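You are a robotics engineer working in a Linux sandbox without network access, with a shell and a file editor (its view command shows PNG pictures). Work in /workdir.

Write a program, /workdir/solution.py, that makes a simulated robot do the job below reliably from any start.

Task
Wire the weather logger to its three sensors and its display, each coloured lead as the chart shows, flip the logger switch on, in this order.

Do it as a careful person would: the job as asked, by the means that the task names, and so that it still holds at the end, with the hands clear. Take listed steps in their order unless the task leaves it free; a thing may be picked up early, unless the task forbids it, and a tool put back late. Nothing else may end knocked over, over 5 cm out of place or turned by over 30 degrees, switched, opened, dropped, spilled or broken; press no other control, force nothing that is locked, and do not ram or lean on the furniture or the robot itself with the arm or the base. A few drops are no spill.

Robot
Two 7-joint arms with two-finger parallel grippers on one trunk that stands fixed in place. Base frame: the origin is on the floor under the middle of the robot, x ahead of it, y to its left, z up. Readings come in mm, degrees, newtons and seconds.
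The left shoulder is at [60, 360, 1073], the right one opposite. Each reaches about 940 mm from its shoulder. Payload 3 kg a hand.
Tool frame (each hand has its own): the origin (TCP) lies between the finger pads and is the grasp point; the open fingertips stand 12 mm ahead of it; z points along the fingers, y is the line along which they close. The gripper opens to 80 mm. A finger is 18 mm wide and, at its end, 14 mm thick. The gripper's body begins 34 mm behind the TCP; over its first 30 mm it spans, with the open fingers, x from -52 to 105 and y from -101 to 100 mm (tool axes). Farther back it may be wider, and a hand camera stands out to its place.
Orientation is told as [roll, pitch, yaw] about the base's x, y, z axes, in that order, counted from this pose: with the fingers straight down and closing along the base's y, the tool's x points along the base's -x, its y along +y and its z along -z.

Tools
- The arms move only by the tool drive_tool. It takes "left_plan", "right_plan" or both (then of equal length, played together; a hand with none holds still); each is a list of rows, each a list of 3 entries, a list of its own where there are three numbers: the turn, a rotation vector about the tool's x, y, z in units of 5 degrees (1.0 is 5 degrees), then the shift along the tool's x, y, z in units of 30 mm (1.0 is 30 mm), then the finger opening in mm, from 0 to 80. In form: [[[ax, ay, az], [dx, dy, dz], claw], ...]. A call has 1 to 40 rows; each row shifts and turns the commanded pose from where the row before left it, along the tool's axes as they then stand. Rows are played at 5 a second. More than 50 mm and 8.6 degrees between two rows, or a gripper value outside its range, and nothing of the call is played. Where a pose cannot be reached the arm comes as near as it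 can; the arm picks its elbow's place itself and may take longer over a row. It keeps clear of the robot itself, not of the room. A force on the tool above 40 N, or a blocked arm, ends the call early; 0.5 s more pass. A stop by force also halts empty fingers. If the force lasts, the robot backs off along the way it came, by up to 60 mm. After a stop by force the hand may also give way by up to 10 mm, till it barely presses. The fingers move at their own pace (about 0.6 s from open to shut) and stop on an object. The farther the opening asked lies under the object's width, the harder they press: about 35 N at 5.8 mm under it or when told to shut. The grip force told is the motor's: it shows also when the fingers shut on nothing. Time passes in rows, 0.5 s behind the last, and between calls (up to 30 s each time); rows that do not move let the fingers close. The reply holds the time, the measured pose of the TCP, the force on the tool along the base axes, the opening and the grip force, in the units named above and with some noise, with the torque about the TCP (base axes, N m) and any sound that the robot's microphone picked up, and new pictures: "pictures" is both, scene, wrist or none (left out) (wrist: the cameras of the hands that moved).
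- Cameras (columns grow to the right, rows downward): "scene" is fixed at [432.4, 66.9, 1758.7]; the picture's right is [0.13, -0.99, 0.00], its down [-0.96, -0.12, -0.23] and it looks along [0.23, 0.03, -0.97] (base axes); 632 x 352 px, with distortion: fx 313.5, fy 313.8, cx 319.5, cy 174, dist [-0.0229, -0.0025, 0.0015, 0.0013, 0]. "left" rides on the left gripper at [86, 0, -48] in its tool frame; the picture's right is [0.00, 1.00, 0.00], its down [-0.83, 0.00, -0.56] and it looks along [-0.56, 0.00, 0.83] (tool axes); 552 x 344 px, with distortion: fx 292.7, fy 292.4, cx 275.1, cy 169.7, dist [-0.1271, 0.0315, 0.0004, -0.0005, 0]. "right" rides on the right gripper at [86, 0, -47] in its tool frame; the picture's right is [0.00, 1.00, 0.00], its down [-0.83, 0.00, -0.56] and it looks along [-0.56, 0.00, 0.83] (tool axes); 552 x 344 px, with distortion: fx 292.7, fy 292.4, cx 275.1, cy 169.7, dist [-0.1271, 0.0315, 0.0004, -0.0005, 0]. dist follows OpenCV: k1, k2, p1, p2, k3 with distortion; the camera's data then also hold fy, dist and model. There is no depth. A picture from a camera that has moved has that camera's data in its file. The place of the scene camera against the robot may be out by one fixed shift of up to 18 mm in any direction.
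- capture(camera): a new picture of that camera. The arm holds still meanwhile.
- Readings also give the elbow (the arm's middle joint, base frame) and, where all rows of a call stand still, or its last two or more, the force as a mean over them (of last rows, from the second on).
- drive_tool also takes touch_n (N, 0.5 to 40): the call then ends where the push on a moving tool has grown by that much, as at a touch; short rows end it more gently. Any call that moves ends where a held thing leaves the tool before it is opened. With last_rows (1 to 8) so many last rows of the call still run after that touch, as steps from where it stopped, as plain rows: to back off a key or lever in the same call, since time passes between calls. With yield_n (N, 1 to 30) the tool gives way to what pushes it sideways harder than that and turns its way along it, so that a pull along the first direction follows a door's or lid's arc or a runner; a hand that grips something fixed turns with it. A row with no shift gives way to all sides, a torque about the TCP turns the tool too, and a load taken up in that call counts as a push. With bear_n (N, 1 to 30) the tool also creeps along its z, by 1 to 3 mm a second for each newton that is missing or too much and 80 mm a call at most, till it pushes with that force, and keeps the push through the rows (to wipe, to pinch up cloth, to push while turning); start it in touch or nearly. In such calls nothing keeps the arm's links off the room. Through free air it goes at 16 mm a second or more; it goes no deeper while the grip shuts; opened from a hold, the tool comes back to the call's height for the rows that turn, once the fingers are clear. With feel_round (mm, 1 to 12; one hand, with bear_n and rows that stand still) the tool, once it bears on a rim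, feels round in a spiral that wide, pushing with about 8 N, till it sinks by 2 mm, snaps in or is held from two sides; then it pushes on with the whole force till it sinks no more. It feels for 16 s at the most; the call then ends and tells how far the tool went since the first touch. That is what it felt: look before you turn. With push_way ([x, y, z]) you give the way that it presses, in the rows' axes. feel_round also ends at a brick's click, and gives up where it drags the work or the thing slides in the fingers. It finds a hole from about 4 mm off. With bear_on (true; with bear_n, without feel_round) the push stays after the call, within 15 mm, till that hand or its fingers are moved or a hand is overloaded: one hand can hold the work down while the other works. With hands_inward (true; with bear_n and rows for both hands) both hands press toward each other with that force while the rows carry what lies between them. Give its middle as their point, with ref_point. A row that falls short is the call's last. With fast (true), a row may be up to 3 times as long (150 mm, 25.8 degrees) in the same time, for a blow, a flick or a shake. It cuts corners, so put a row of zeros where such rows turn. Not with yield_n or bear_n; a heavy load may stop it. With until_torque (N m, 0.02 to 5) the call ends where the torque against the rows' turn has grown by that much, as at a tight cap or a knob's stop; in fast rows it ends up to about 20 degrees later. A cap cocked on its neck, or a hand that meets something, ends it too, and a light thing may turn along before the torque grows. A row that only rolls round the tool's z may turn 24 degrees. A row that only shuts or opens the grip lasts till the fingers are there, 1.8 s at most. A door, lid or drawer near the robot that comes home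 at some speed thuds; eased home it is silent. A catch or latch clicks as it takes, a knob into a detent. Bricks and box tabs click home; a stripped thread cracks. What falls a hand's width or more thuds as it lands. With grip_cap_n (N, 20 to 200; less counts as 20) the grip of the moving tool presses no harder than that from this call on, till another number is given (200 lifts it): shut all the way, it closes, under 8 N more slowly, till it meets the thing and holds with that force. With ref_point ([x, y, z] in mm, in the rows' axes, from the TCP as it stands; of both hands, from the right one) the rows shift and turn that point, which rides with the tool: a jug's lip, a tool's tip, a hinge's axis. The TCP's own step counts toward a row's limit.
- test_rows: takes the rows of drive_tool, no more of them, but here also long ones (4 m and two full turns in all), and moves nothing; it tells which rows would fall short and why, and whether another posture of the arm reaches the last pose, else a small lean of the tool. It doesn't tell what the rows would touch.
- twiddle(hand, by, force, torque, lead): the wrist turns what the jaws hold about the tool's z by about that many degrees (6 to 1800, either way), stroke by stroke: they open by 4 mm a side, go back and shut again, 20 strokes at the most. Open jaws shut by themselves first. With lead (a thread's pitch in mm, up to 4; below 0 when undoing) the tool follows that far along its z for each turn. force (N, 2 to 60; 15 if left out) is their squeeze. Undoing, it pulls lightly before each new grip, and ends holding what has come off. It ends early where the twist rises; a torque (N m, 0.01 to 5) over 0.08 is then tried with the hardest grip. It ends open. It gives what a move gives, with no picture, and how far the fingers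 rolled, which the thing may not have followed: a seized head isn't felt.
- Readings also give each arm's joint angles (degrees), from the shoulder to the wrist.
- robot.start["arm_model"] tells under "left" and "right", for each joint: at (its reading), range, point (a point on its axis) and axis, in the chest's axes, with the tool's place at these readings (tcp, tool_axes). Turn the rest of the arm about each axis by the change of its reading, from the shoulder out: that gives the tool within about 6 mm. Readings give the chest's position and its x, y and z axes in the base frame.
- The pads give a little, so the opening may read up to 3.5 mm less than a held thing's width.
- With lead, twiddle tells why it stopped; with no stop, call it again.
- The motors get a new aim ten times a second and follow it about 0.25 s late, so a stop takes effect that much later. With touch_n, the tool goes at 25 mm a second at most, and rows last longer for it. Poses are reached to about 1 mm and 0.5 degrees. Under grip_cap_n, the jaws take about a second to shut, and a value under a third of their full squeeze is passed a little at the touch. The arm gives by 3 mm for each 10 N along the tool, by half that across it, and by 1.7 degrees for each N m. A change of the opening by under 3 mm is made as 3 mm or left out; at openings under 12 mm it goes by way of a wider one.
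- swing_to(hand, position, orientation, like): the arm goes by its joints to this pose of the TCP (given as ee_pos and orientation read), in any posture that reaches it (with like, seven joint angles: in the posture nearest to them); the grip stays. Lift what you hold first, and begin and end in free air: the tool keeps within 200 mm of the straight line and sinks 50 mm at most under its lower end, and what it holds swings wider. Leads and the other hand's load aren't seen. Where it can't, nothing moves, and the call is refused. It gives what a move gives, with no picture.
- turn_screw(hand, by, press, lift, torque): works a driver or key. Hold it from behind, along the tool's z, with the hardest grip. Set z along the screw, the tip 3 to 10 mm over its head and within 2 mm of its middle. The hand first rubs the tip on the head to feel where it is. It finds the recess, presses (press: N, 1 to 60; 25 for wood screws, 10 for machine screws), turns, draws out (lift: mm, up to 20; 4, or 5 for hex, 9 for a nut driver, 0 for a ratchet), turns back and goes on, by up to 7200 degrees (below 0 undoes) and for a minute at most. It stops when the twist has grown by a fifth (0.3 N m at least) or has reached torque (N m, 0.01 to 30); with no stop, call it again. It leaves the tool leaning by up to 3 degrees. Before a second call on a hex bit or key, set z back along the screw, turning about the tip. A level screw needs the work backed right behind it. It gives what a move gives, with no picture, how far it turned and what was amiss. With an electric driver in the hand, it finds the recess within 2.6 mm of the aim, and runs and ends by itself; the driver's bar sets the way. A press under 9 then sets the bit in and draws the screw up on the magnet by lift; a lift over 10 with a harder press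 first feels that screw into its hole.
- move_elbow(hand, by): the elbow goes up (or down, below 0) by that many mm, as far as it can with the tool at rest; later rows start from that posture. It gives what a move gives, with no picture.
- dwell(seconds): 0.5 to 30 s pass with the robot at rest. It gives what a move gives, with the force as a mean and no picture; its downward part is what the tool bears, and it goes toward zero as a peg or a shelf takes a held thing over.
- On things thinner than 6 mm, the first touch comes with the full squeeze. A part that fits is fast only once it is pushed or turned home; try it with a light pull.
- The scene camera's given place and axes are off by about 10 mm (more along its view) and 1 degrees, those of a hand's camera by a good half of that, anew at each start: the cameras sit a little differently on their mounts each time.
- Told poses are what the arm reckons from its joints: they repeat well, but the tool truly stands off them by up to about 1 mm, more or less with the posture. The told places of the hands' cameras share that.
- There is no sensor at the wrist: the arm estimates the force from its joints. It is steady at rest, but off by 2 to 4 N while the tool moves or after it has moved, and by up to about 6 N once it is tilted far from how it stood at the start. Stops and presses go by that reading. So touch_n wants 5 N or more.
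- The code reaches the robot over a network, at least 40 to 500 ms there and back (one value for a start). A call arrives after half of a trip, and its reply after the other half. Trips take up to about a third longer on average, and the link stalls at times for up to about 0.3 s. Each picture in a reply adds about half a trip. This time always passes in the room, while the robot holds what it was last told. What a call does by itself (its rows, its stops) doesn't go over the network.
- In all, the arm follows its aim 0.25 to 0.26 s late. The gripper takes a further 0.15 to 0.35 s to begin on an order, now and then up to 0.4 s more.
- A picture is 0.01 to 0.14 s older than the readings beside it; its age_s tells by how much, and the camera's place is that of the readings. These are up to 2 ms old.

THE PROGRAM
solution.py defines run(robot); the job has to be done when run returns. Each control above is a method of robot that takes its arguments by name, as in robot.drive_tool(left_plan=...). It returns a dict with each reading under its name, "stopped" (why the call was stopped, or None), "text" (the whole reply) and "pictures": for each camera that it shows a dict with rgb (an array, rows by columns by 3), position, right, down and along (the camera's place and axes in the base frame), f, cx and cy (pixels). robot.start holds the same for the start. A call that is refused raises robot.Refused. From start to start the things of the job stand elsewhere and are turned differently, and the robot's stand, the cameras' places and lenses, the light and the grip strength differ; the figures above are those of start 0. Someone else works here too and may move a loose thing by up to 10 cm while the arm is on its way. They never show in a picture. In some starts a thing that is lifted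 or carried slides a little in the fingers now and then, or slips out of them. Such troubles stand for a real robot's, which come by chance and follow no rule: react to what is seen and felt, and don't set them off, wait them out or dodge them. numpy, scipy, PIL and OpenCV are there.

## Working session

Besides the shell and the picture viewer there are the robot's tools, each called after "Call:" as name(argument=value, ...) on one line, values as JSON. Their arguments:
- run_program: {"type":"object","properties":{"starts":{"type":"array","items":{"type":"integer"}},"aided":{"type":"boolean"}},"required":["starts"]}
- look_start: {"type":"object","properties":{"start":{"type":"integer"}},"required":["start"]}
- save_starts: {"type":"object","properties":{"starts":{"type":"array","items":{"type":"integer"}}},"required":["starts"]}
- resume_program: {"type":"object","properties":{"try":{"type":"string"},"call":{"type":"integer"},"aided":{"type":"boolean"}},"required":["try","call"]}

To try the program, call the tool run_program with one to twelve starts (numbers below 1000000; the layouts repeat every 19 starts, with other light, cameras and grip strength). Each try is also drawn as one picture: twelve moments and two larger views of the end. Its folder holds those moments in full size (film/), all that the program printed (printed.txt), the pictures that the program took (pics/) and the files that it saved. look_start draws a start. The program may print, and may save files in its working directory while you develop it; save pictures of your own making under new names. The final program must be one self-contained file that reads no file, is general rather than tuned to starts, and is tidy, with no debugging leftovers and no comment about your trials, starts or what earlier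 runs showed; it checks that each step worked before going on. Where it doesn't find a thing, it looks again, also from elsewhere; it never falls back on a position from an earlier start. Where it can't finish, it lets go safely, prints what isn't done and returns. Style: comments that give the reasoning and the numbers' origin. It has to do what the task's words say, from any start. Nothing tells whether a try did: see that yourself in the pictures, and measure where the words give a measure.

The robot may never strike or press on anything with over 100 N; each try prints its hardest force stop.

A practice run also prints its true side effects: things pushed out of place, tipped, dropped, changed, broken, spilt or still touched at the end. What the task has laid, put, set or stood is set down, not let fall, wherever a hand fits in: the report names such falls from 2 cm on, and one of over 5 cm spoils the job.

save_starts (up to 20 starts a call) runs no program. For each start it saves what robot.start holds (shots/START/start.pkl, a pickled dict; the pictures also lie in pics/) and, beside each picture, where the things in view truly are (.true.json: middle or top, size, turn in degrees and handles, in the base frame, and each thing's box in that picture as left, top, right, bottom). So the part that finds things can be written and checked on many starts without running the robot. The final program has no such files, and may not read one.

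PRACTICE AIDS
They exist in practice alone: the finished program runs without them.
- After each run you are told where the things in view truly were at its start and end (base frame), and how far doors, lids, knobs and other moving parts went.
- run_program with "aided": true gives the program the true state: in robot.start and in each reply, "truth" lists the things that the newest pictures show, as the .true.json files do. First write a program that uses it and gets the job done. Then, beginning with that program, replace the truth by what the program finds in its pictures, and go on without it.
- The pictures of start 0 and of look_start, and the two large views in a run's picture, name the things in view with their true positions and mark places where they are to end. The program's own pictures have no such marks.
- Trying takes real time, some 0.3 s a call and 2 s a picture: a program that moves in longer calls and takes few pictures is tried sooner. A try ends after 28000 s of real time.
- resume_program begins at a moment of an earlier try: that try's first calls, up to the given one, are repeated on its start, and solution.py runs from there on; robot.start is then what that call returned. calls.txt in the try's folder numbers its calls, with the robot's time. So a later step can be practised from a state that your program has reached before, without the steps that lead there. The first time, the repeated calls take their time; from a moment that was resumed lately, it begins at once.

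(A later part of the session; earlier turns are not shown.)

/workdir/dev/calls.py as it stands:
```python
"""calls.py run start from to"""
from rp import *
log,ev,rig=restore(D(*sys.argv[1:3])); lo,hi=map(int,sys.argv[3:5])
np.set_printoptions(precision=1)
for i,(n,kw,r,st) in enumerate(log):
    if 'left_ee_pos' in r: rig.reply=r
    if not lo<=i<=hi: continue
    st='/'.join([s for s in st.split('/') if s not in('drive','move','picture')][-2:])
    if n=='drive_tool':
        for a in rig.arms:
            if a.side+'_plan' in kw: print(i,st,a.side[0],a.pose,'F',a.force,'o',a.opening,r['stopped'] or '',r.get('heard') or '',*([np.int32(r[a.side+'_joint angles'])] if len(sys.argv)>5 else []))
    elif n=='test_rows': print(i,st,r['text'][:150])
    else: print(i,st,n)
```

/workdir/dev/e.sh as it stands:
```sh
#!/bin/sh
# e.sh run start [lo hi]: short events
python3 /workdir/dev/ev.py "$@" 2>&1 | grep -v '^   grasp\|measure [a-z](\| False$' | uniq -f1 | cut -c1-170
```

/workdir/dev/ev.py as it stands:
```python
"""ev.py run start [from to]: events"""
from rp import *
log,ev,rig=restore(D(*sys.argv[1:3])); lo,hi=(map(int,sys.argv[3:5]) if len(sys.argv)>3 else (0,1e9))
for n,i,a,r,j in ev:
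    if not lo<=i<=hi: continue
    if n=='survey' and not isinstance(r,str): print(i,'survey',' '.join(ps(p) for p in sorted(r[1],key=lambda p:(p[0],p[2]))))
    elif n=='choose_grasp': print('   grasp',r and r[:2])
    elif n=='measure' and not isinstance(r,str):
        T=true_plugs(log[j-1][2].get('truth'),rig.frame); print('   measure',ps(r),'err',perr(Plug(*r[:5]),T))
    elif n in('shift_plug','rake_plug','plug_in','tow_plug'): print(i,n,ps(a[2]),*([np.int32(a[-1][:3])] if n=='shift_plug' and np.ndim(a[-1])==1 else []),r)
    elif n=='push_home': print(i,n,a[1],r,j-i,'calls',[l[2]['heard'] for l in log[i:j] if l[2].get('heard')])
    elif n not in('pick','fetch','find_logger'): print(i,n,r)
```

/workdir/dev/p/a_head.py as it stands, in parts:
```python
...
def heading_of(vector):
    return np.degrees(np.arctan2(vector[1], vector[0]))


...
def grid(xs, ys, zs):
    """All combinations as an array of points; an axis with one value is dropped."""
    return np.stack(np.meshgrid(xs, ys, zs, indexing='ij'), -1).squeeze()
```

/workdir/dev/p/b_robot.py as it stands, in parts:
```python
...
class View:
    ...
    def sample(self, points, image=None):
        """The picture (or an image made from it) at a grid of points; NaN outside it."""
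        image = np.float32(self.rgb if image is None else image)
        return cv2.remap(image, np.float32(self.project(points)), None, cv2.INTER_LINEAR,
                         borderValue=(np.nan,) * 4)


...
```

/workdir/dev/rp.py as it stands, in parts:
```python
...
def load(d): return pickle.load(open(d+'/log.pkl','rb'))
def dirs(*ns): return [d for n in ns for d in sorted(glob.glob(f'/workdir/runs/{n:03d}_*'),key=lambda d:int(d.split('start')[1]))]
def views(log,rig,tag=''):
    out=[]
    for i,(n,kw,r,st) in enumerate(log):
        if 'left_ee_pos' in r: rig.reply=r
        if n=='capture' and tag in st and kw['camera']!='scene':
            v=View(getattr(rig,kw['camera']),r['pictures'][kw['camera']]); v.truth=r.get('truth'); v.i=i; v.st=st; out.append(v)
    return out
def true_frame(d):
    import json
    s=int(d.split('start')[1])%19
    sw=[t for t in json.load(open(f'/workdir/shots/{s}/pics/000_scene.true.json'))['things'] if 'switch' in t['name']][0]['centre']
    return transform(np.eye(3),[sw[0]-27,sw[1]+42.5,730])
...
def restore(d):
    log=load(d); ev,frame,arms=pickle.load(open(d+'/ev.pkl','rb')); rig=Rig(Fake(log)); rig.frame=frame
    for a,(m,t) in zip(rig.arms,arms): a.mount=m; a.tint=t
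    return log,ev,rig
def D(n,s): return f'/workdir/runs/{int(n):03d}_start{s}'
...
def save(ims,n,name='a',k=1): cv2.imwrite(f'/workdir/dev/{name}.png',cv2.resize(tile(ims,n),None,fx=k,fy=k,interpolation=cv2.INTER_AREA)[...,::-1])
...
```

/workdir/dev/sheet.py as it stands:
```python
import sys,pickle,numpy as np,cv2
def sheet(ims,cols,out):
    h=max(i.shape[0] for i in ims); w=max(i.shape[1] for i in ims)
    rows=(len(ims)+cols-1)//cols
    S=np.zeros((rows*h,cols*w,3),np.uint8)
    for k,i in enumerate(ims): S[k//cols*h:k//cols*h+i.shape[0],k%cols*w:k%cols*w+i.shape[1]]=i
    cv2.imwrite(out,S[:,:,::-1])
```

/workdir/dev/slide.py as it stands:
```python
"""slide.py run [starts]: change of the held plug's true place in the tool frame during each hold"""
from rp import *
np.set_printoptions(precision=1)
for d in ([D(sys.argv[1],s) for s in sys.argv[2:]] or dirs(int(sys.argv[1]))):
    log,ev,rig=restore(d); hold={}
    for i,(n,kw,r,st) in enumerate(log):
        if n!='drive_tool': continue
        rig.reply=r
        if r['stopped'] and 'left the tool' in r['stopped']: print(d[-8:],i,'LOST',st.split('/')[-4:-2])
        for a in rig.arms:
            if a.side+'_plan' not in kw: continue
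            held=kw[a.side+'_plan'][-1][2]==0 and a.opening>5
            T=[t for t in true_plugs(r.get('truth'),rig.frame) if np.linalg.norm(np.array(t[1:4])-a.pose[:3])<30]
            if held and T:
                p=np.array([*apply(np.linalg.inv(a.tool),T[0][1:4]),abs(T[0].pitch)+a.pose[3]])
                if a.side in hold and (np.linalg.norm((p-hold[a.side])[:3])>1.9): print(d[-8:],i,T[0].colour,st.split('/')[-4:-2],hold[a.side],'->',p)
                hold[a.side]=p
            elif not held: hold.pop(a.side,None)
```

Call:
run_program(starts=[57,68,65,69,75], aided=true)

```text
start 57: the program ran to its end; ended at 1251 s after 594 calls; force stops 0; side effects: none; picture: runs/014_start57/film.png
truly, at the start (base frame, mm): blue lead middle [505.0, 144.0, 733.0]; blue plug middle [516.0, 347.0, 736.0], turned -2.0 degrees; blue plug middle [497.0, -60.0, 736.0], turned 178.0 degrees; red lead middle [529.0, 67.0, 733.0]; red plug middle [498.0, 269.0, 736.0], turned 14.0 degrees; red plug middle [549.0, -137.0, 736.0], turned -173.0 degrees; yellow lead middle [598.0, 55.0, 733.0]; yellow plug middle [601.0, 259.0, 736.0], turned -1.0 degrees; yellow plug middle [594.0, -148.0, 736.0], turned 179.0 degrees; green lead middle [654.0, 171.0, 733.0]; green plug middle [678.0, 371.0, 735.0], turned -7.0 degrees; green plug middle [629.0, -29.0, 735.0], turned 173.0 degrees; logger switch middle [727.0, 40.0, 815.0], slid to 0.0 (shut 0.0, open 22.0)
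truly, at the end (base frame, mm): blue lead middle [582.0, 196.0, 752.0]; blue plug middle [688.0, 232.0, 775.0], turned -90.0 degrees; blue plug middle [688.0, 157.0, 775.0], turned -90.0 degrees; red lead middle [584.0, -21.0, 752.0]; red plug middle [689.0, 7.0, 775.0], turned -90.0 degrees; red plug middle [689.0, -68.0, 775.0], turned -90.0 degrees; yellow lead middle [592.0, 206.0, 758.0]; yellow plug middle [688.0, 314.0, 775.0], turned -90.0 degrees; yellow plug middle [688.0, 107.0, 775.0], turned -90.0 degrees; green lead middle [592.0, -52.0, 757.0]; green plug middle [686.0, 58.0, 774.0], turned -91.0 degrees; green plug middle [687.0, -150.0, 775.0], turned -90.0 degrees; logger switch middle [727.0, 18.0, 815.0], slid to 22.0 (shut 0.0, open 22.0)
truly, parts that move: logger switch slides from 0 (shut) to 22 (open) mm: 0 at the start, 0 to 22 on the way, 22 at the end
INJECT carry yellow [-149, 690, 34, 0, 92] call 127
Setback: the yellow plug is not held by its sides (opening 0.0 mm)
INJECT half in blue [-26, 149, 56, 31, 0] call 329
Setback: the blue plug is not held by its sides (opening 0.0 mm)
INJECT mouth green [-34, -231, 55, 31, 0] call 463
Setback: the green plug is not held by its sides (opening 0.0 mm)
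Setback: the green plug is not held by its sides (opening 0.0 mm)
Done: all eight plugs are home and the logger is on.

start 68: the program ran to its end; ended at 867 s after 364 calls; force stops 0; side effects: none; picture: runs/014_start68/film.png
truly, at the start (base frame, mm): blue lead middle [450.0, 0.0, 733.0]; blue plug middle [437.0, 203.0, 736.0], turned 4.0 degrees; blue plug middle [463.0, -203.0, 736.0], turned -176.0 degrees; red lead middle [515.0, -4.0, 733.0]; red plug middle [493.0, 199.0, 736.0], turned 6.0 degrees; red plug middle [537.0, -207.0, 736.0], turned -174.0 degrees; yellow lead middle [633.0, 130.0, 736.0]; yellow plug middle [640.0, 334.0, 736.0], turned 0.0 degrees; yellow plug middle [635.0, -73.0, 736.0], turned -175.0 degrees; green lead middle [613.0, 33.0, 734.0]; green plug middle [601.0, 232.0, 735.0], turned 1.0 degrees; green plug middle [605.0, -167.0, 735.0], turned 171.0 degrees; logger switch middle [677.0, -10.0, 815.0], slid to 0.0 (shut 0.0, open 22.0)
truly, at the end (base frame, mm): blue lead middle [365.0, 611.0, 733.0]; blue plug middle [379.0, 407.0, 736.0], turned -174.0 degrees; red lead middle [439.0, 71.0, 733.0]; red plug middle [273.0, 173.0, 736.0], turned 41.0 degrees; red plug middle [627.0, 1.0, 736.0], turned -114.0 degrees; yellow lead middle [534.0, 615.0, 734.0]; yellow plug middle [521.0, 413.0, 736.0], turned 179.0 degrees; green lead middle [517.0, 612.0, 734.0]; green plug middle [501.0, 415.0, 735.0], turned 162.0 degrees; logger switch middle [677.0, -10.0, 815.0], slid to 0.0 (shut 0.0, open 22.0)
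truly, parts that move: logger switch slides from 0 (shut) to 22 (open) mm: 0 at the start, 0 to 0 on the way, 0 at the end
INJECT mouth red [-38, -150, 55, 31, 0] call 223
Setback: the red plug is not held by its sides (opening 0.0 mm)
INJECT carry red [-65, -150, 54, 31, 0] call 264
Setback: the red plug is not held by its sides (opening 0.0 mm)
INJECT mouth red [-39, -150, 55, 31, 0] call 291
Setback: the red plug is not held by its sides (opening 0.0 mm)
INJECT half in red [-31, -150, 55, 31, 0] call 338
Setback: the red plug is not held by its sides (opening 0.0 mm)
Setback: the hand was stopped while carrying the red plug
Not done: the left hand cannot rise. 0 of 8 plugs are home, and the logger is not on.

start 65: the program ran to its end; ended at 1313 s after 566 calls; force stops 0; side effects: none; picture: runs/014_start65/film.png
truly, at the start (base frame, mm): blue lead middle [437.0, 57.0, 733.0]; blue plug middle [440.0, 261.0, 736.0], turned -1.0 degrees; blue plug middle [433.0, -146.0, 736.0], turned 179.0 degrees; red lead middle [524.0, 29.0, 733.0]; red plug middle [509.0, 232.0, 736.0], turned 4.0 degrees; red plug middle [538.0, -175.0, 736.0], turned -176.0 degrees; yellow lead middle [585.0, 9.0, 733.0]; yellow plug middle [566.0, 212.0, 736.0], turned 6.0 degrees; yellow plug middle [605.0, -193.0, 736.0], turned -173.0 degrees; green lead middle [589.0, 178.0, 733.0]; green plug middle [510.0, 361.0, 735.0], turned 33.0 degrees; green plug middle [629.0, -18.0, 735.0], turned -172.0 degrees; logger switch middle [677.0, -10.0, 815.0], slid to 0.0 (shut 0.0, open 22.0)
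truly, at the end (base frame, mm): blue lead middle [532.0, 146.0, 752.0]; blue plug middle [638.0, 182.0, 775.0], turned -90.0 degrees; blue plug middle [638.0, 107.0, 775.0], turned -90.0 degrees; red lead middle [534.0, -78.0, 752.0]; red plug middle [639.0, -43.0, 775.0], turned -90.0 degrees; red plug middle [639.0, -118.0, 775.0], turned -90.0 degrees; yellow lead middle [541.0, 160.0, 757.0]; yellow plug middle [638.0, 264.0, 775.0], turned -90.0 degrees; yellow plug middle [638.0, 57.0, 775.0], turned -90.0 degrees; green lead middle [542.0, -103.0, 758.0]; green plug middle [636.0, 7.0, 775.0], turned -90.0 degrees; green plug middle [637.0, -200.0, 775.0], turned -90.0 degrees; logger switch middle [677.0, -32.0, 815.0], slid to 22.0 (shut 0.0, open 22.0)
truly, parts that move: logger switch slides from 0 (shut) to 22 (open) mm: 0 at the start, 0 to 22 on the way, 22 at the end
INJECT carry red [-225, -74, 55, 0, 0] call 220
Setback: the red plug is not held by its sides (opening 0.0 mm)
INJECT half in red [-31, -74, 54, 32, 0] call 247
Setback: the red plug is not held by its sides (opening 0.0 mm)
Setback: no way to take the red plug
Done: all eight plugs are home and the logger is on.

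start 69: the program ran to its end; ended at 491 s after 222 calls; force stops 0; side effects: none; picture: runs/014_start69/film.png
truly, at the start (base frame, mm): blue lead middle [442.0, 8.0, 733.0]; blue plug middle [425.0, 211.0, 736.0], turned 5.0 degrees; blue plug middle [460.0, -195.0, 736.0], turned -175.0 degrees; red lead middle [567.0, 60.0, 733.0]; red plug middle [517.0, 258.0, 736.0], turned 16.0 degrees; red plug middle [610.0, -139.0, 736.0], turned -166.0 degrees; yellow lead middle [591.0, 97.0, 736.0]; yellow plug middle [576.0, 296.0, 736.0], turned 11.0 degrees; yellow plug middle [565.0, -102.0, 736.0], turned 171.0 degrees; green lead middle [602.0, -10.0, 733.0]; green plug middle [600.0, 191.0, 735.0], turned 0.0 degrees; green plug middle [602.0, -212.0, 735.0], turned -180.0 degrees; logger switch middle [677.0, -10.0, 815.0], slid to 0.0 (shut 0.0, open 22.0)
truly, at the end (base frame, mm): blue lead middle [367.0, 612.0, 733.0]; blue plug middle [364.0, 815.0, 736.0], turned 0.0 degrees; blue plug middle [380.0, 409.0, 736.0], turned -175.0 degrees; red lead middle [438.0, 611.0, 733.0]; red plug middle [431.0, 814.0, 736.0], turned 1.0 degrees; red plug middle [409.0, 414.0, 736.0], turned 150.0 degrees; yellow lead middle [485.0, 435.0, 734.0]; yellow plug middle [602.0, 375.0, 736.0], turned -152.0 degrees; yellow plug middle [444.0, 300.0, 736.0], turned -171.0 degrees; green lead middle [559.0, 611.0, 733.0]; green plug middle [571.0, 813.0, 735.0], turned -1.0 degrees; green plug middle [540.0, 411.0, 736.0], turned 174.0 degrees; logger switch middle [677.0, -10.0, 815.0], slid to 0.0 (shut 0.0, open 22.0)
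truly, parts that move: logger switch slides from 0 (shut) to 22 (open) mm: 0 at the start, 0 to 0 on the way, 0 at the end
Setback: no way to move the leads in front of the devices
Setback: no way to move the leads in front of the devices
Setback: no way to move the leads in front of the devices
Setback: no way to move the leads in front of the devices
Setback: no way to move the leads in front of the devices
Setback: no way to move the leads in front of the devices
Setback: no way to move the leads in front of the devices
Setback: no way to move the leads in front of the devices
Setback: no way to move the leads in front of the devices
Setback: no way to move the leads in front of the devices
Setback: no way to move the leads in front of the devices
Setback: no way to move the leads in front of the devices
Setback: no way to move the leads in front of the devices
Setback: no way to move the leads in front of the devices
Not done: the leads could not be laid aside. 0 of 8 plugs are home, and the logger is not on.

start 75: the program ran to its end; ended at 1505 s after 730 calls; force stops 1, the hardest at 40 N; side effects: none; picture: runs/014_start75/film.png
truly, at the start (base frame, mm): blue lead middle [442.0, 63.0, 733.0]; blue plug middle [448.0, 267.0, 736.0], turned -2.0 degrees; blue plug middle [436.0, -140.0, 736.0], turned 178.0 degrees; red lead middle [501.0, 17.0, 734.0]; red plug middle [518.0, 220.0, 736.0], turned -5.0 degrees; red plug middle [485.0, -186.0, 736.0], turned 176.0 degrees; yellow lead middle [517.0, 86.0, 733.0]; yellow plug middle [507.0, 289.0, 736.0], turned 2.0 degrees; yellow plug middle [526.0, -117.0, 736.0], turned -177.0 degrees; green lead middle [590.0, 10.0, 733.0]; green plug middle [586.0, 211.0, 735.0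], turned 1.0 degrees; green plug middle [594.0, -192.0, 735.0], turned -179.0 degrees; logger switch middle [677.0, -10.0, 815.0], slid to 0.0 (shut 0.0, open 22.0)
truly, at the end (base frame, mm): blue lead middle [532.0, 147.0, 752.0]; blue plug middle [638.0, 182.0, 775.0], turned -91.0 degrees; blue plug middle [638.0, 107.0, 775.0], turned -90.0 degrees; red lead middle [534.0, -77.0, 752.0]; red plug middle [639.0, -43.0, 775.0], turned -90.0 degrees; red plug middle [639.0, -118.0, 775.0], turned -90.0 degrees; yellow lead middle [542.0, 156.0, 757.0]; yellow plug middle [638.0, 264.0, 775.0], turned -90.0 degrees; yellow plug middle [638.0, 57.0, 775.0], turned -90.0 degrees; green lead middle [542.0, -103.0, 758.0]; green plug middle [636.0, 7.0, 775.0], turned -90.0 degrees; green plug middle [636.0, -200.0, 775.0], turned -90.0 degrees; logger switch middle [677.0, -32.0, 815.0], slid to 22.0 (shut 0.0, open 22.0)
truly, parts that move: logger switch slides from 0 (shut) to 22 (open) mm: 0 at the start, 0 to 22 on the way, 22 at the end
INJECT carry blue [-231, 95, 55, 0, -9] call 264
Setback: the blue plug is not held by its sides (opening 0.0 mm)
INJECT half in blue [-26, 74, 55, 31, 0] call 293
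Setback: the blue plug is not held by its sides (opening 0.0 mm)
INJECT carry blue [-260, 272, 55, 0, 77] call 355
Setback: the blue plug is not held by its sides (opening 0.0 mm)
INJECT mouth blue [-38, 149, 55, 32, 0] call 381
Setback: the blue plug is not held by its sides (opening 0.0 mm)
Setback: no room for the fingers at the blue plug
Setback: no room for the fingers at the blue plug
INJECT carry yellow [-89, 25, 56, 31, 0] call 495
Setback: the yellow plug is not held by its sides (opening 0.0 mm)
INJECT carry yellow [-244, 57, 55, 0, -13] call 535
Setback: the yellow plug is not held by its sides (opening 0.0 mm)
Setback: no room for the fingers at the green plug
Done: all eight plugs are home and the logger is on.
```

```bash
cd /workdir; sh dev/e.sh 14 69 | uniq -f1 | head -24; echo; sh dev/e.sh 14 68 225 400; python3 dev/calls.py 14 68 355 364 j | cut -c1-200
```

```text
46 survey b(-193,-227,-85) b(-226,176,93) g(-50,-246,-89) g(-50,158,85) r(-41,-171,-76) r(-134,222,105) y(-87,-132,-98) y(-74,261,100)
51 shift_plug b(-226,176,93) [-290  780   90] True
64 survey b(-272,377,-85) b(-289,780,89) g(-50,-246,-89) g(-51,158,85) r(-42,-171,-77) r(-133,222,106) y(-87,-133,-99) y(-75,260,101)
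75 is_crossed True
75 rake_plug r(-42,-171,-77) True
82 survey b(-272,378,-85) b(-290,780,90) g(-146,-239,-88) g(-52,150,81) r(-137,-170,-94) r(-135,222,105) y(-146,-126,-111) y(-74,260,100)
87 is_crossed True
87 shift_plug r(-137,-170,-94) [-220 -139 -110] True
99 survey b(-272,379,-85) b(-289,781,89) g(-147,-241,-92) g(-52,149,80) r(-222,-145,-125) r(-134,221,105) y(-151,-128,-99) y(-75,260,99)
105 shift_plug r(-134,221,105) [-220  780   90] True
119 survey b(-272,379,-85) b(-290,780,89) g(-147,-240,-93) g(-52,149,81) r(-242,383,-120) r(-222,780,90) y(-208,271,-83) y(-50,342,-58)
124 rake_plug g(-52,149,81) True
134 survey b(-272,378,-85) b(-290,780,90) g(-148,-240,-96) g(-143,158,100) r(-242,383,-118) r(-222,779,91) y(-208,270,-83) y(-51,341,-58)
139 shift_plug g(-143,158,100) [-80 780  90] True
153 survey b(-272,378,-85) b(-290,780,89) g(-111,378,-96) g(-82,781,88) r(-242,383,-119) r(-222,779,91) y(-208,271,-83) y(-51,345,-61)
158 survey b(-272,378,-85) b(-290,780,90) g(-110,378,-96) g(-81,781,88) r(-242,383,-118) r(-222,779,91) y(-208,270,-83) y(-50,345,-61)
163 survey b(-272,378,-85) b(-290,781,89) g(-111,377,-96) g(-81,781,88) r(-242,383,-119) r(-222,780,90) y(-208,271,-82) y(-51,345,-61)
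168 survey b(-272,378,-85) b(-290,780,89) g(-111,377,-96) g(-81,781,89) r(-241,383,-118) r(-222,779,90) y(-208,271,-82) y(-51,345,-61)
173 survey b(-272,378,-85) b(-290,780,90) g(-110,378,-97) g(-81,781,88) r(-242,383,-118) r(-222,780,91) y(-208,271,-82) y(-51,345,-60)
178 survey b(-272,378,-85) b(-290,780,89) g(-110,377,-96) g(-81,781,88) r(-241,383,-118) r(-222,779,90) y(-208,271,-82) y(-51,345,-61)
183 survey b(-272,378,-84) b(-290,780,90) g(-110,377,-96) g(-81,781,88) r(-241,383,-119) r(-222,779,91) y(-208,270,-82) y(-51,345,-61)
188 survey b(-272,378,-85) b(-290,780,90) g(-110,377,-96) g(-81,780,88) r(-242,383,-118) r(-222,779,91) y(-208,270,-82) y(-51,345,-61)
193 survey b(-272,378,-85) b(-290,780,89) g(-110,378,-96) g(-81,781,88) r(-241,383,-117) r(-222,779,90) y(-207,270,-82) y(-50,345,-60)
198 survey b(-271,378,-85) b(-290,780,90) g(-110,378,-96) g(-81,781,88) r(-241,383,-118) r(-222,780,90) y(-207,270,-82) y(-50,345,-61)

229 survey b(-271,378,-85) b(-291,782,89) g(-148,384,-108) g(-153,779,91) r(-26,-164,-21) r(-278,136,117) y(-129,385,-92) y(-80,779,78)
234 tow_plug r(-26,-164,-21) True
234 shift_plug r(-278,136,117) [-335  203  130] True
247 survey b(-272,378,-85) b(-291,782,90) g(-149,384,-108) g(-154,779,91) r(-83,-107,-47) r(-337,205,129) y(-129,385,-91) y(-80,778,78)
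252 plug_in r(-83,-107,-47) EXC the red plug is not held by its sides (opening 0.0 mm)
270 survey b(-272,378,-85) b(-291,782,89) g(-149,384,-108) g(-153,779,91) r(-45,-144,-13) r(-315,131,121) y(-129,385,-92) y(-80,779,77)
275 plug_in r(-45,-144,-13) EXC the red plug is not held by its sides (opening 0.0 mm)
290 push_home red EXC the red plug is not held by its sides (opening 0.0 mm) 4 calls []
296 survey b(-272,379,-85) b(-291,782,89) g(-149,384,-108) g(-154,779,91) r(-37,-175,-29) r(-307,118,123) y(-130,385,-92) y(-80,779,78)
301 tow_plug r(-37,-175,-29) True
301 shift_plug r(-307,118,123) [-362  177  132] True
314 survey b(-272,378,-85) b(-291,782,90) g(-148,383,-108) g(-153,778,91) r(-93,-119,-43) r(-364,179,132) y(-129,384,-91) y(-80,779,78)
319 plug_in r(-93,-119,-43) EXC the red plug is not held by its sides (opening 0.0 mm)
332 push_home red EXC the red plug is not held by its sides (opening 0.0 mm) 9 calls []
344 survey b(-272,378,-85) b(-291,781,90) g(-148,384,-108) g(-153,779,91) r(6,-164,-4) r(-321,96,128) y(-129,385,-91) y(-80,779,78)
349 tow_plug r(6,-164,-4) EXC the hand was stopped while carrying the red plug
349 shift_plug r(-321,96,128) [-369  134  141] EXC the hand was stopped while carrying the red plug
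355 carry/carry l [-320.8   95.9   35.8    0.3  128.2] F [ 1.9 -0.1 -0.4] o 11.2   [-41 -79 108 153 101  72 113]
356 carry/carry l [-342.7  112.1   36.6   -0.5  135.2] F [ 6.3 -8.4  1. ] o 11.2 stopped in row 3 (left hand): the force on the tool changed by as much as was asked; the commanded pose now lies on the
357 carry/carry l [-370.8  137.5   34.8    0.4  141.1] F [ 0.8 -0.   0.7] o 11.2   [-62 -29 126 161  89  23 119]
358 attempt/put_down l [-371.6  137.8   14.7    0.4  141. ] F [0.5 0.4 2.5] o 11.2   [-65 -34 131 159  96  25 114]
359 put_down/grip l [-371.6  137.9   13.7    0.4  141. ] F [0.9 0.2 2.3] o 20.2   [-65 -35 131 159  97  26 114]
360 attempt/put_down l [-371.5  138.2   35.3    0.4  141. ] F [ 0.9 -0.4 -0.3] o 20.2   [-61 -29 126 161  89  23 119]
361 wire_lead/attempt l [-371.   138.7   37.4   -0.   140.9] F [-1.1 -0.4  1.6] o 20.2   [-61 -28 125 162  90  23 118]
362 attempt/rest l [-369.8  138.1   39.3   -0.   141. ] F [-0.1 -0.1  0.2] o 20.2   [-59 -29 123 162  89  24 119]
363 attempt/rest l [-369.7  138.1   39.3   -0.   141. ] F [-0.  -0.1  0.2] o 20.2   [-59 -29 123 162  89  24 119]
364 attempt/rest l [-369.9  138.1   40.3   -0.   140.9] F [ 0.4 -0.4  0. ] o 20.2   [-60 -28 124 162  88  23 119]
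```

```bash
cd /workdir; cat > dev/top.py <<'E'
"""top.py run start call...: bird's-eye maps of the surveys that begin at/after these calls -> dev/a.png"""
from rp import *
log,ev,rig=restore(D(*sys.argv[1:3])); V=views(log,rig,'survey'); ims=[]
G=grid(np.arange(60,-420,-1.5),np.arange(900,-290,-1.5),[2])
for i in map(int,sys.argv[3:]):
    a,b=[v for v in V if v.i>=i][:2]; A,B=a.sample(G),b.sample(G)
    m=(G[...,1]>250)[...,None]; im=np.where(m,A,B); im=np.uint8(np.clip(np.nan_to_num(im),0,255)); cv2.putText(im,str(i),(5,20),0,.6,(255,255,255),2); ims.append(im)
save(ims,2)
E
python3 dev/top.py 14 69 45 80 95 110 125 140
```

```text
(no output)
```

View /workdir/dev/a.png

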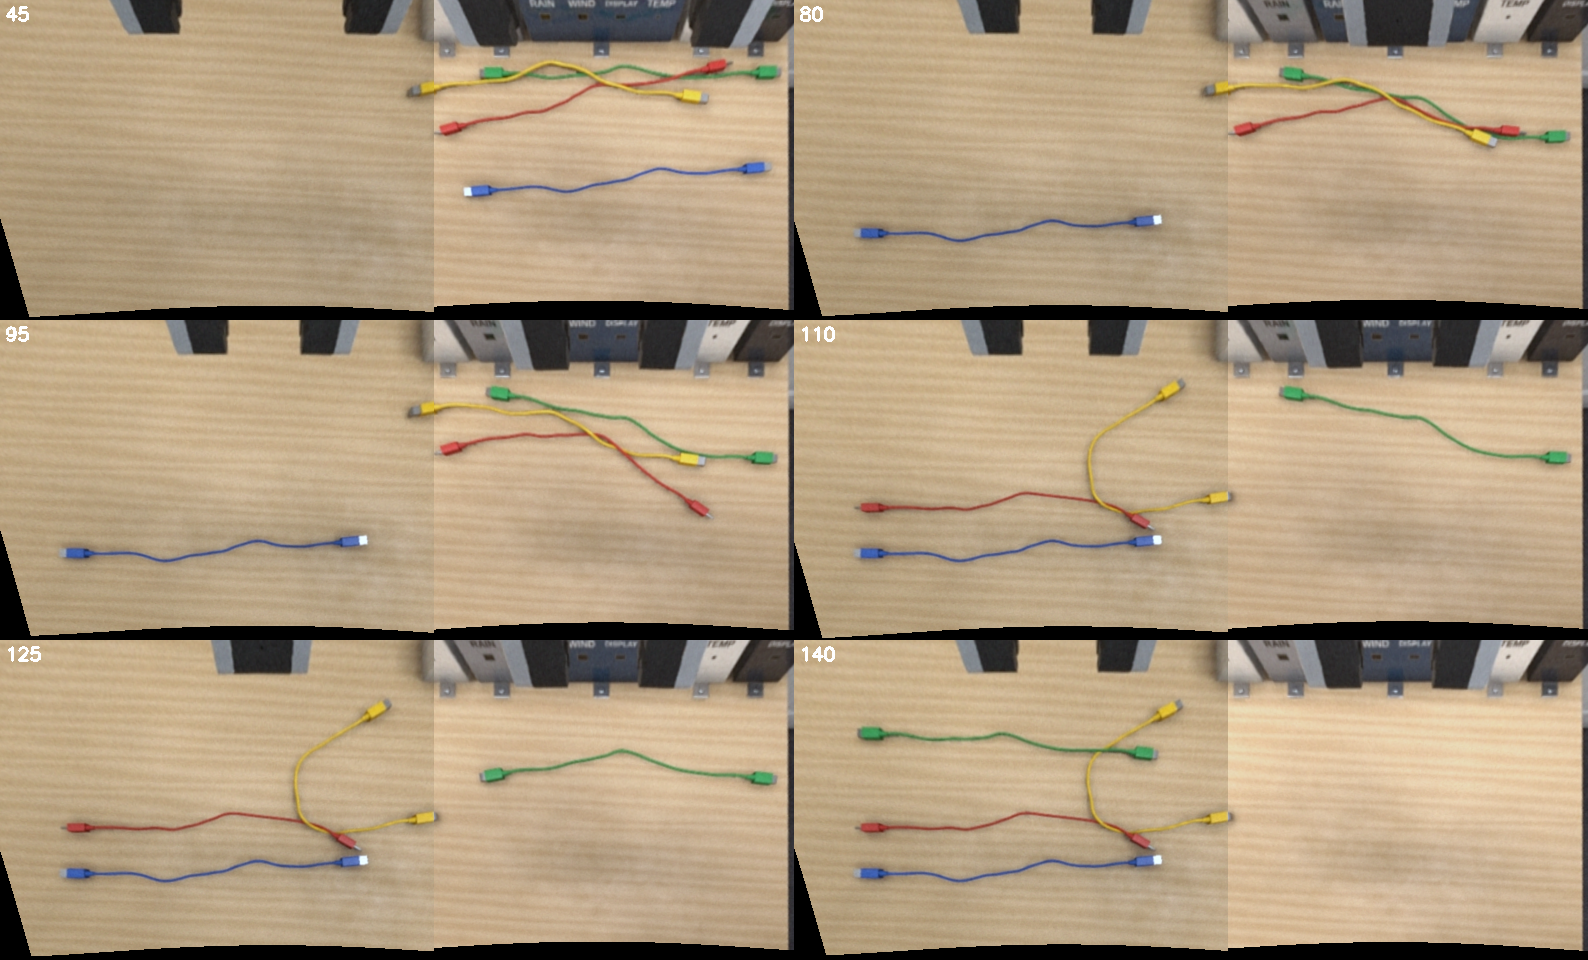

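```bash
cd /workdir; sh dev/e.sh 14 75 380 480 | cut -c1-150; python3 dev/calls.py 14 75 0 800 | grep -B3 -A1 'passed its limit' | cut -c1-170; python3 dev/calls.py 14 75 0 800 | grep 'pick.*stopped' | cut -c1-120;  sh dev/e.sh 14 75 | grep -B2 'fingers at the green' | cut -c1-150; sh dev/e.sh 14 57 460 530 | cut -c1-150; python3 dev/slide.py 14 57 | grep LOST
```

```text
380 push_home blue EXC the blue plug is not held by its sides (opening 0.0 mm) 4 calls []
387 survey b(-53,158,-37) g(-83,377,-90) g(-79,782,88) y(-146,380,-89) y(-152,782,89)
392 rake_plug b(-53,158,-37) True
399 survey b(-155,194,9) g(-83,378,-91) g(-79,782,89) y(-146,380,-89) y(-152,781,89)
404 plug_in b(-155,194,9) EXC no room for the fingers at the blue plug
412 survey b(-155,195,9) g(-83,378,-91) g(-79,782,90) y(-146,380,-89) y(-152,781,91)
417 plug_in b(-155,195,9) EXC no room for the fingers at the blue plug
425 survey b(-156,194,9) g(-83,378,-91) g(-79,782,89) y(-146,380,-89) y(-153,782,90)
430 shift_plug b(-156,194,9) [-270  234   95] True
443 survey b(-273,235,78) g(-83,378,-91) g(-79,782,89) y(-146,380,-90) y(-152,782,91)
448 plug_in b(-273,235,78) True
462 push_home blue None 7 calls ['snap']
473 standing_out 1.0
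475 survey g(-83,378,-90) g(-78,781,88) y(-146,380,-89) y(-152,781,90)
480 plug_in y(-146,380,-89) EXC the yellow plug is not held by its sides (opening 0.0 mm)
663 pick/travel r [-271.1   32.7   97.2    0.1  118.4] F [ 0.6 -0.7  1.4] o 28.2  
664 measure/look capture
665 plug_in/pick r [-271.6   32.6   41.9   32.1  117.7] F [ 1.5 -0.2 -0.5] o 28.2  
666 plug_in/pick r [-271.8   32.7   16.3   32.   117.2] F [ 1.9 -1.1  1.2] o 28.2 stopped in row 2 (right hand): the force on the tool passed its limit at 40 N (the readi
667 wire_lead/attempt r [-257.2    4.2  225.1   32.   117.2] F [ 0.7 -0.6 -0.5] o 28.2  
666 plug_in/pick r [-271.8   32.7   16.3   32.   117.2] F [ 1.9 -1.1  1.2] o 28.2 stopped in row 2 (right hand): the for
655 standing_out 0.5
657 survey g(-276,38,119)
662 plug_in g(-276,38,119) EXC no room for the fingers at the green plug
462 push_home green EXC the green plug is not held by its sides (opening 0.0 mm) 4 calls []
469 survey g(-17,-241,-14) g(-275,50,118)
474 tow_plug g(-17,-241,-14) True
474 shift_plug g(-275,50,118) [-335  118  131] True
487 survey g(-82,-194,-40) g(-335,118,132)
492 shift_plug g(-82,-194,-40) [-270 -141  -50] EXC the green plug is not held by its sides (opening 0.0 mm)
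503 survey g(-166,-176,-55) g(-367,165,135)
508 plug_in g(-166,-176,-55) True
523 push_home green None 3 calls ['snap']
530 standing_out -0.5
_start57 499 LOST ['carry', 'carry']
```

```bash
cd /workdir; cat > dev/fz.py <<'E'
"""fz.py runs: frame error, camera mounts, lowest true fingertip"""
from rp import *
np.set_printoptions(precision=1)
for d in dirs(*map(int,sys.argv[1:])):
    ev,frame,arms=pickle.load(open(d+'/ev.pkl','rb'))
    print(d.split('start')[1],frame[:3,3]-true_frame(d)[:3,3],round(heading_of(frame[:2,0]),2),*[m[:3,3] for m,t in arms])
E
python3 dev/fz.py 11 12 13 14; python3 dev/calls.py 14 75 405 410 | cut -c1-150; python3 - <<'E'
import sys; sys.path.insert(0,'dev')
from rp import *
log=load(D(14,75)); print(log[666][2]['text'][-700:])
E
```

```text
3 [-0.  -0.7 -0.4] 0.0 [ 87.6  -7.  -54.5] [ 90.2  -3.  -51.6]
5 [-0.8 -0.2 -0.1] -0.01 [ 86.1   3.6 -48.5] [ 81.6   6.4 -37.1]
7 [-0.6  1.  -0.3] 0.19 [ 80.    6.3 -40.5] [ 90.1   3.1 -46.4]
9 [-0.4 -0.6 -0.9] -0.1 [ 86.6   1.2 -52.8] [ 90.3  -1.4 -56.1]
19 [-0.6 -1.1 -1.5] 0.06 [ 88.7  -1.4 -55.9] [ 84.7  -0.3 -51.1]
21 [-0.4 -0.6 -0.5] -0.03 [ 90.7  -3.1 -41. ] [ 81.    3.3 -49.5]
23 [-0.6 -0.1 -0.6] 0.12 [ 87.5  -3.4 -38.4] [ 84.5   5.1 -43.8]
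25 [-0.3 -0.1 -0.1] 0.04 [ 86.   -0.8 -47.3] [ 91.6  -0.4 -50.7]
29 [-0.4 -0.5 -0.2] 0.06 [ 84.3   1.2 -43.7] [ 87.2  -3.  -49.2]
30 [-0.2 -0.7 -0.3] 0.03 [ 82.4   0.4 -47.2] [ 91.1   3.4 -51.2]
38 [ 0.3 -0.5 -0.4] -0.22 [ 88.6  -8.7 -49.5] [ 91.8   4.  -44.9]
40 [-0.3 -0.6 -0.4] 0.09 [ 91.5  -2.  -50.9] [ 79.    0.9 -40.4]
42 [-0.7 -0.3 -0.3] -0.05 [ 93.   -3.2 -51. ] [ 90.1  -4.  -49.9]
44 [-0.4 -0.3 -0.4] 0.16 [ 86.8   0.4 -39.6] [ 93.2  -0.9 -54.4]
48 [-0.6 -0.3 -0.8] 0.05 [ 78.6  -0.9 -41.1] [ 90.9  -1.5 -54. ]
49 [-0.5 -0.3 -0.7] -0.05 [ 89.2   0.6 -53.1] [ 77.7   5.3 -40.9]
53 [-0.7 -0.7 -0.6] 0.1 [ 87.6   1.  -48. ] [ 83.4  -0.6 -43.5]
57 [-0.3 -0.9  0.6] 0.02 [ 83.9   6.  -52.3] [ 86.5   3.3 -43.5]
65 [-1.   0.1 -0.7] 0.16 [ 84.4  -8.4 -44.3] [ 87.   -0.1 -60.1]
68 [-0.3  0.3 -1.1] 0.08 [ 85.6   2.  -54.9] [ 89.1  -3.3 -54.3]
69 [ 0.2 -0.3 -1. ] -0.09 [ 88.8  -1.6 -45.7] [ 78.9   1.1 -43.3]
75 [-0.2 -0.4 -1.2] 0.07 [ 85.9   0.9 -57.4] [ 85.4  -4.8 -51.8]
405 pick/travel l [-163.8  193.7   96.6   -0.     8.9] F [-1.1  1.2  1.2] o 25.8  
406 measure/look capture
407 plug_in/pick l [-163.4  193.5   41.6   32.1    7.8] F [-1.3  0.4  0.6] o 25.8  
408 plug_in/pick l [-162.5  193.7   27.9   32.     8.3] F [-1.1  0.3 -0.9] o 25.8  
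409 wire_lead/attempt l [-191.4  189.2  224.9   32.1    8.3] F [-0.7 -0.2 -0.4] o 25.8  
410 attempt/rest l [-239.   499.   320.4  -15.3   -0.2] F [-1.4 -0.2 -0.4] o 25.8  
.3, -16.2]
left_elbow: [30.2, 381.9, 1398.1]
right_ee_pos: [377.9, 64.5, 745.1]
right_orientation: [0.0, -32.0, 117.3]
right_ft_force: [1.9, -1.1, 1.2]
right_torque: [0.25, 0.33, 0.04]
right_opening: 28.2
right_gripper_force: 0.1
right_joint angles: [-2.1, 49.8, 44.2, 132.9, -1.6, 5.3, -86.1]
right_elbow: [340.9, -312.9, 1231.9]
right joints allow a turn about the tool's z of: [250.0, -170.0]
chest position: [0.1, -0.2, 1073.0]
chest axes: [[1.0, 0.0, -0.0001], [0.0, 1.0, 0.0], [0.0001, 0.0, 1.0]]
stops so far: 1, the hardest at 40 N
stopped in row 2 (right hand): the force on the tool passed its limit at 40 N (the readings are from after the stop); the commanded pose is now the measured one
```

```bash
cd /workdir && wc -l dev/p/*.py && cat dev/mk.sh && ls dev
```

```text
   99 dev/p/a_head.py
  182 dev/p/b_robot.py
   23 dev/p/c_colour.py
  200 dev/p/d_bench.py
   48 dev/p/e_space.py
  110 dev/p/f_leads.py
  361 dev/p/g_handling.py
  179 dev/p/h_wiring.py
   57 dev/p/i_main.py
 1259 total
#!/bin/sh
# mk.sh [experiment]: parts (+ experiment) + logging harness -> solution.py
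cd /workdir; cat dev/p/*.py $1 dev/H.py > solution.py; python3 -m py_compile solution.py
F.py
H.py
a.png
b.png
base.py
cal.py
calls.py
cam0r.npy
col.py
col2.py
e.sh
e1.py
e2.py
e3.py
e4.py
e5.py
e6.py
e8.py
ed.py
ev.py
fz.py
geo.py
held.py
ins.py
k2.py
k3.py
kin.py
m0.png
m1.png
m2.png
m3.png
m4.png
meas.py
mk.sh
mont.py
p
p_011
pic.py
rp.py
sheet.py
show.py
slide.py
sv.py
top.py
tt.py
v1.py
v10.py
v11.py
v12.py
v13.py
v14.py
v15.py
v16.py
v2.py
v3.py
v4.py
v5.py
v6.py
v7.py
v8.py
v9.py
```

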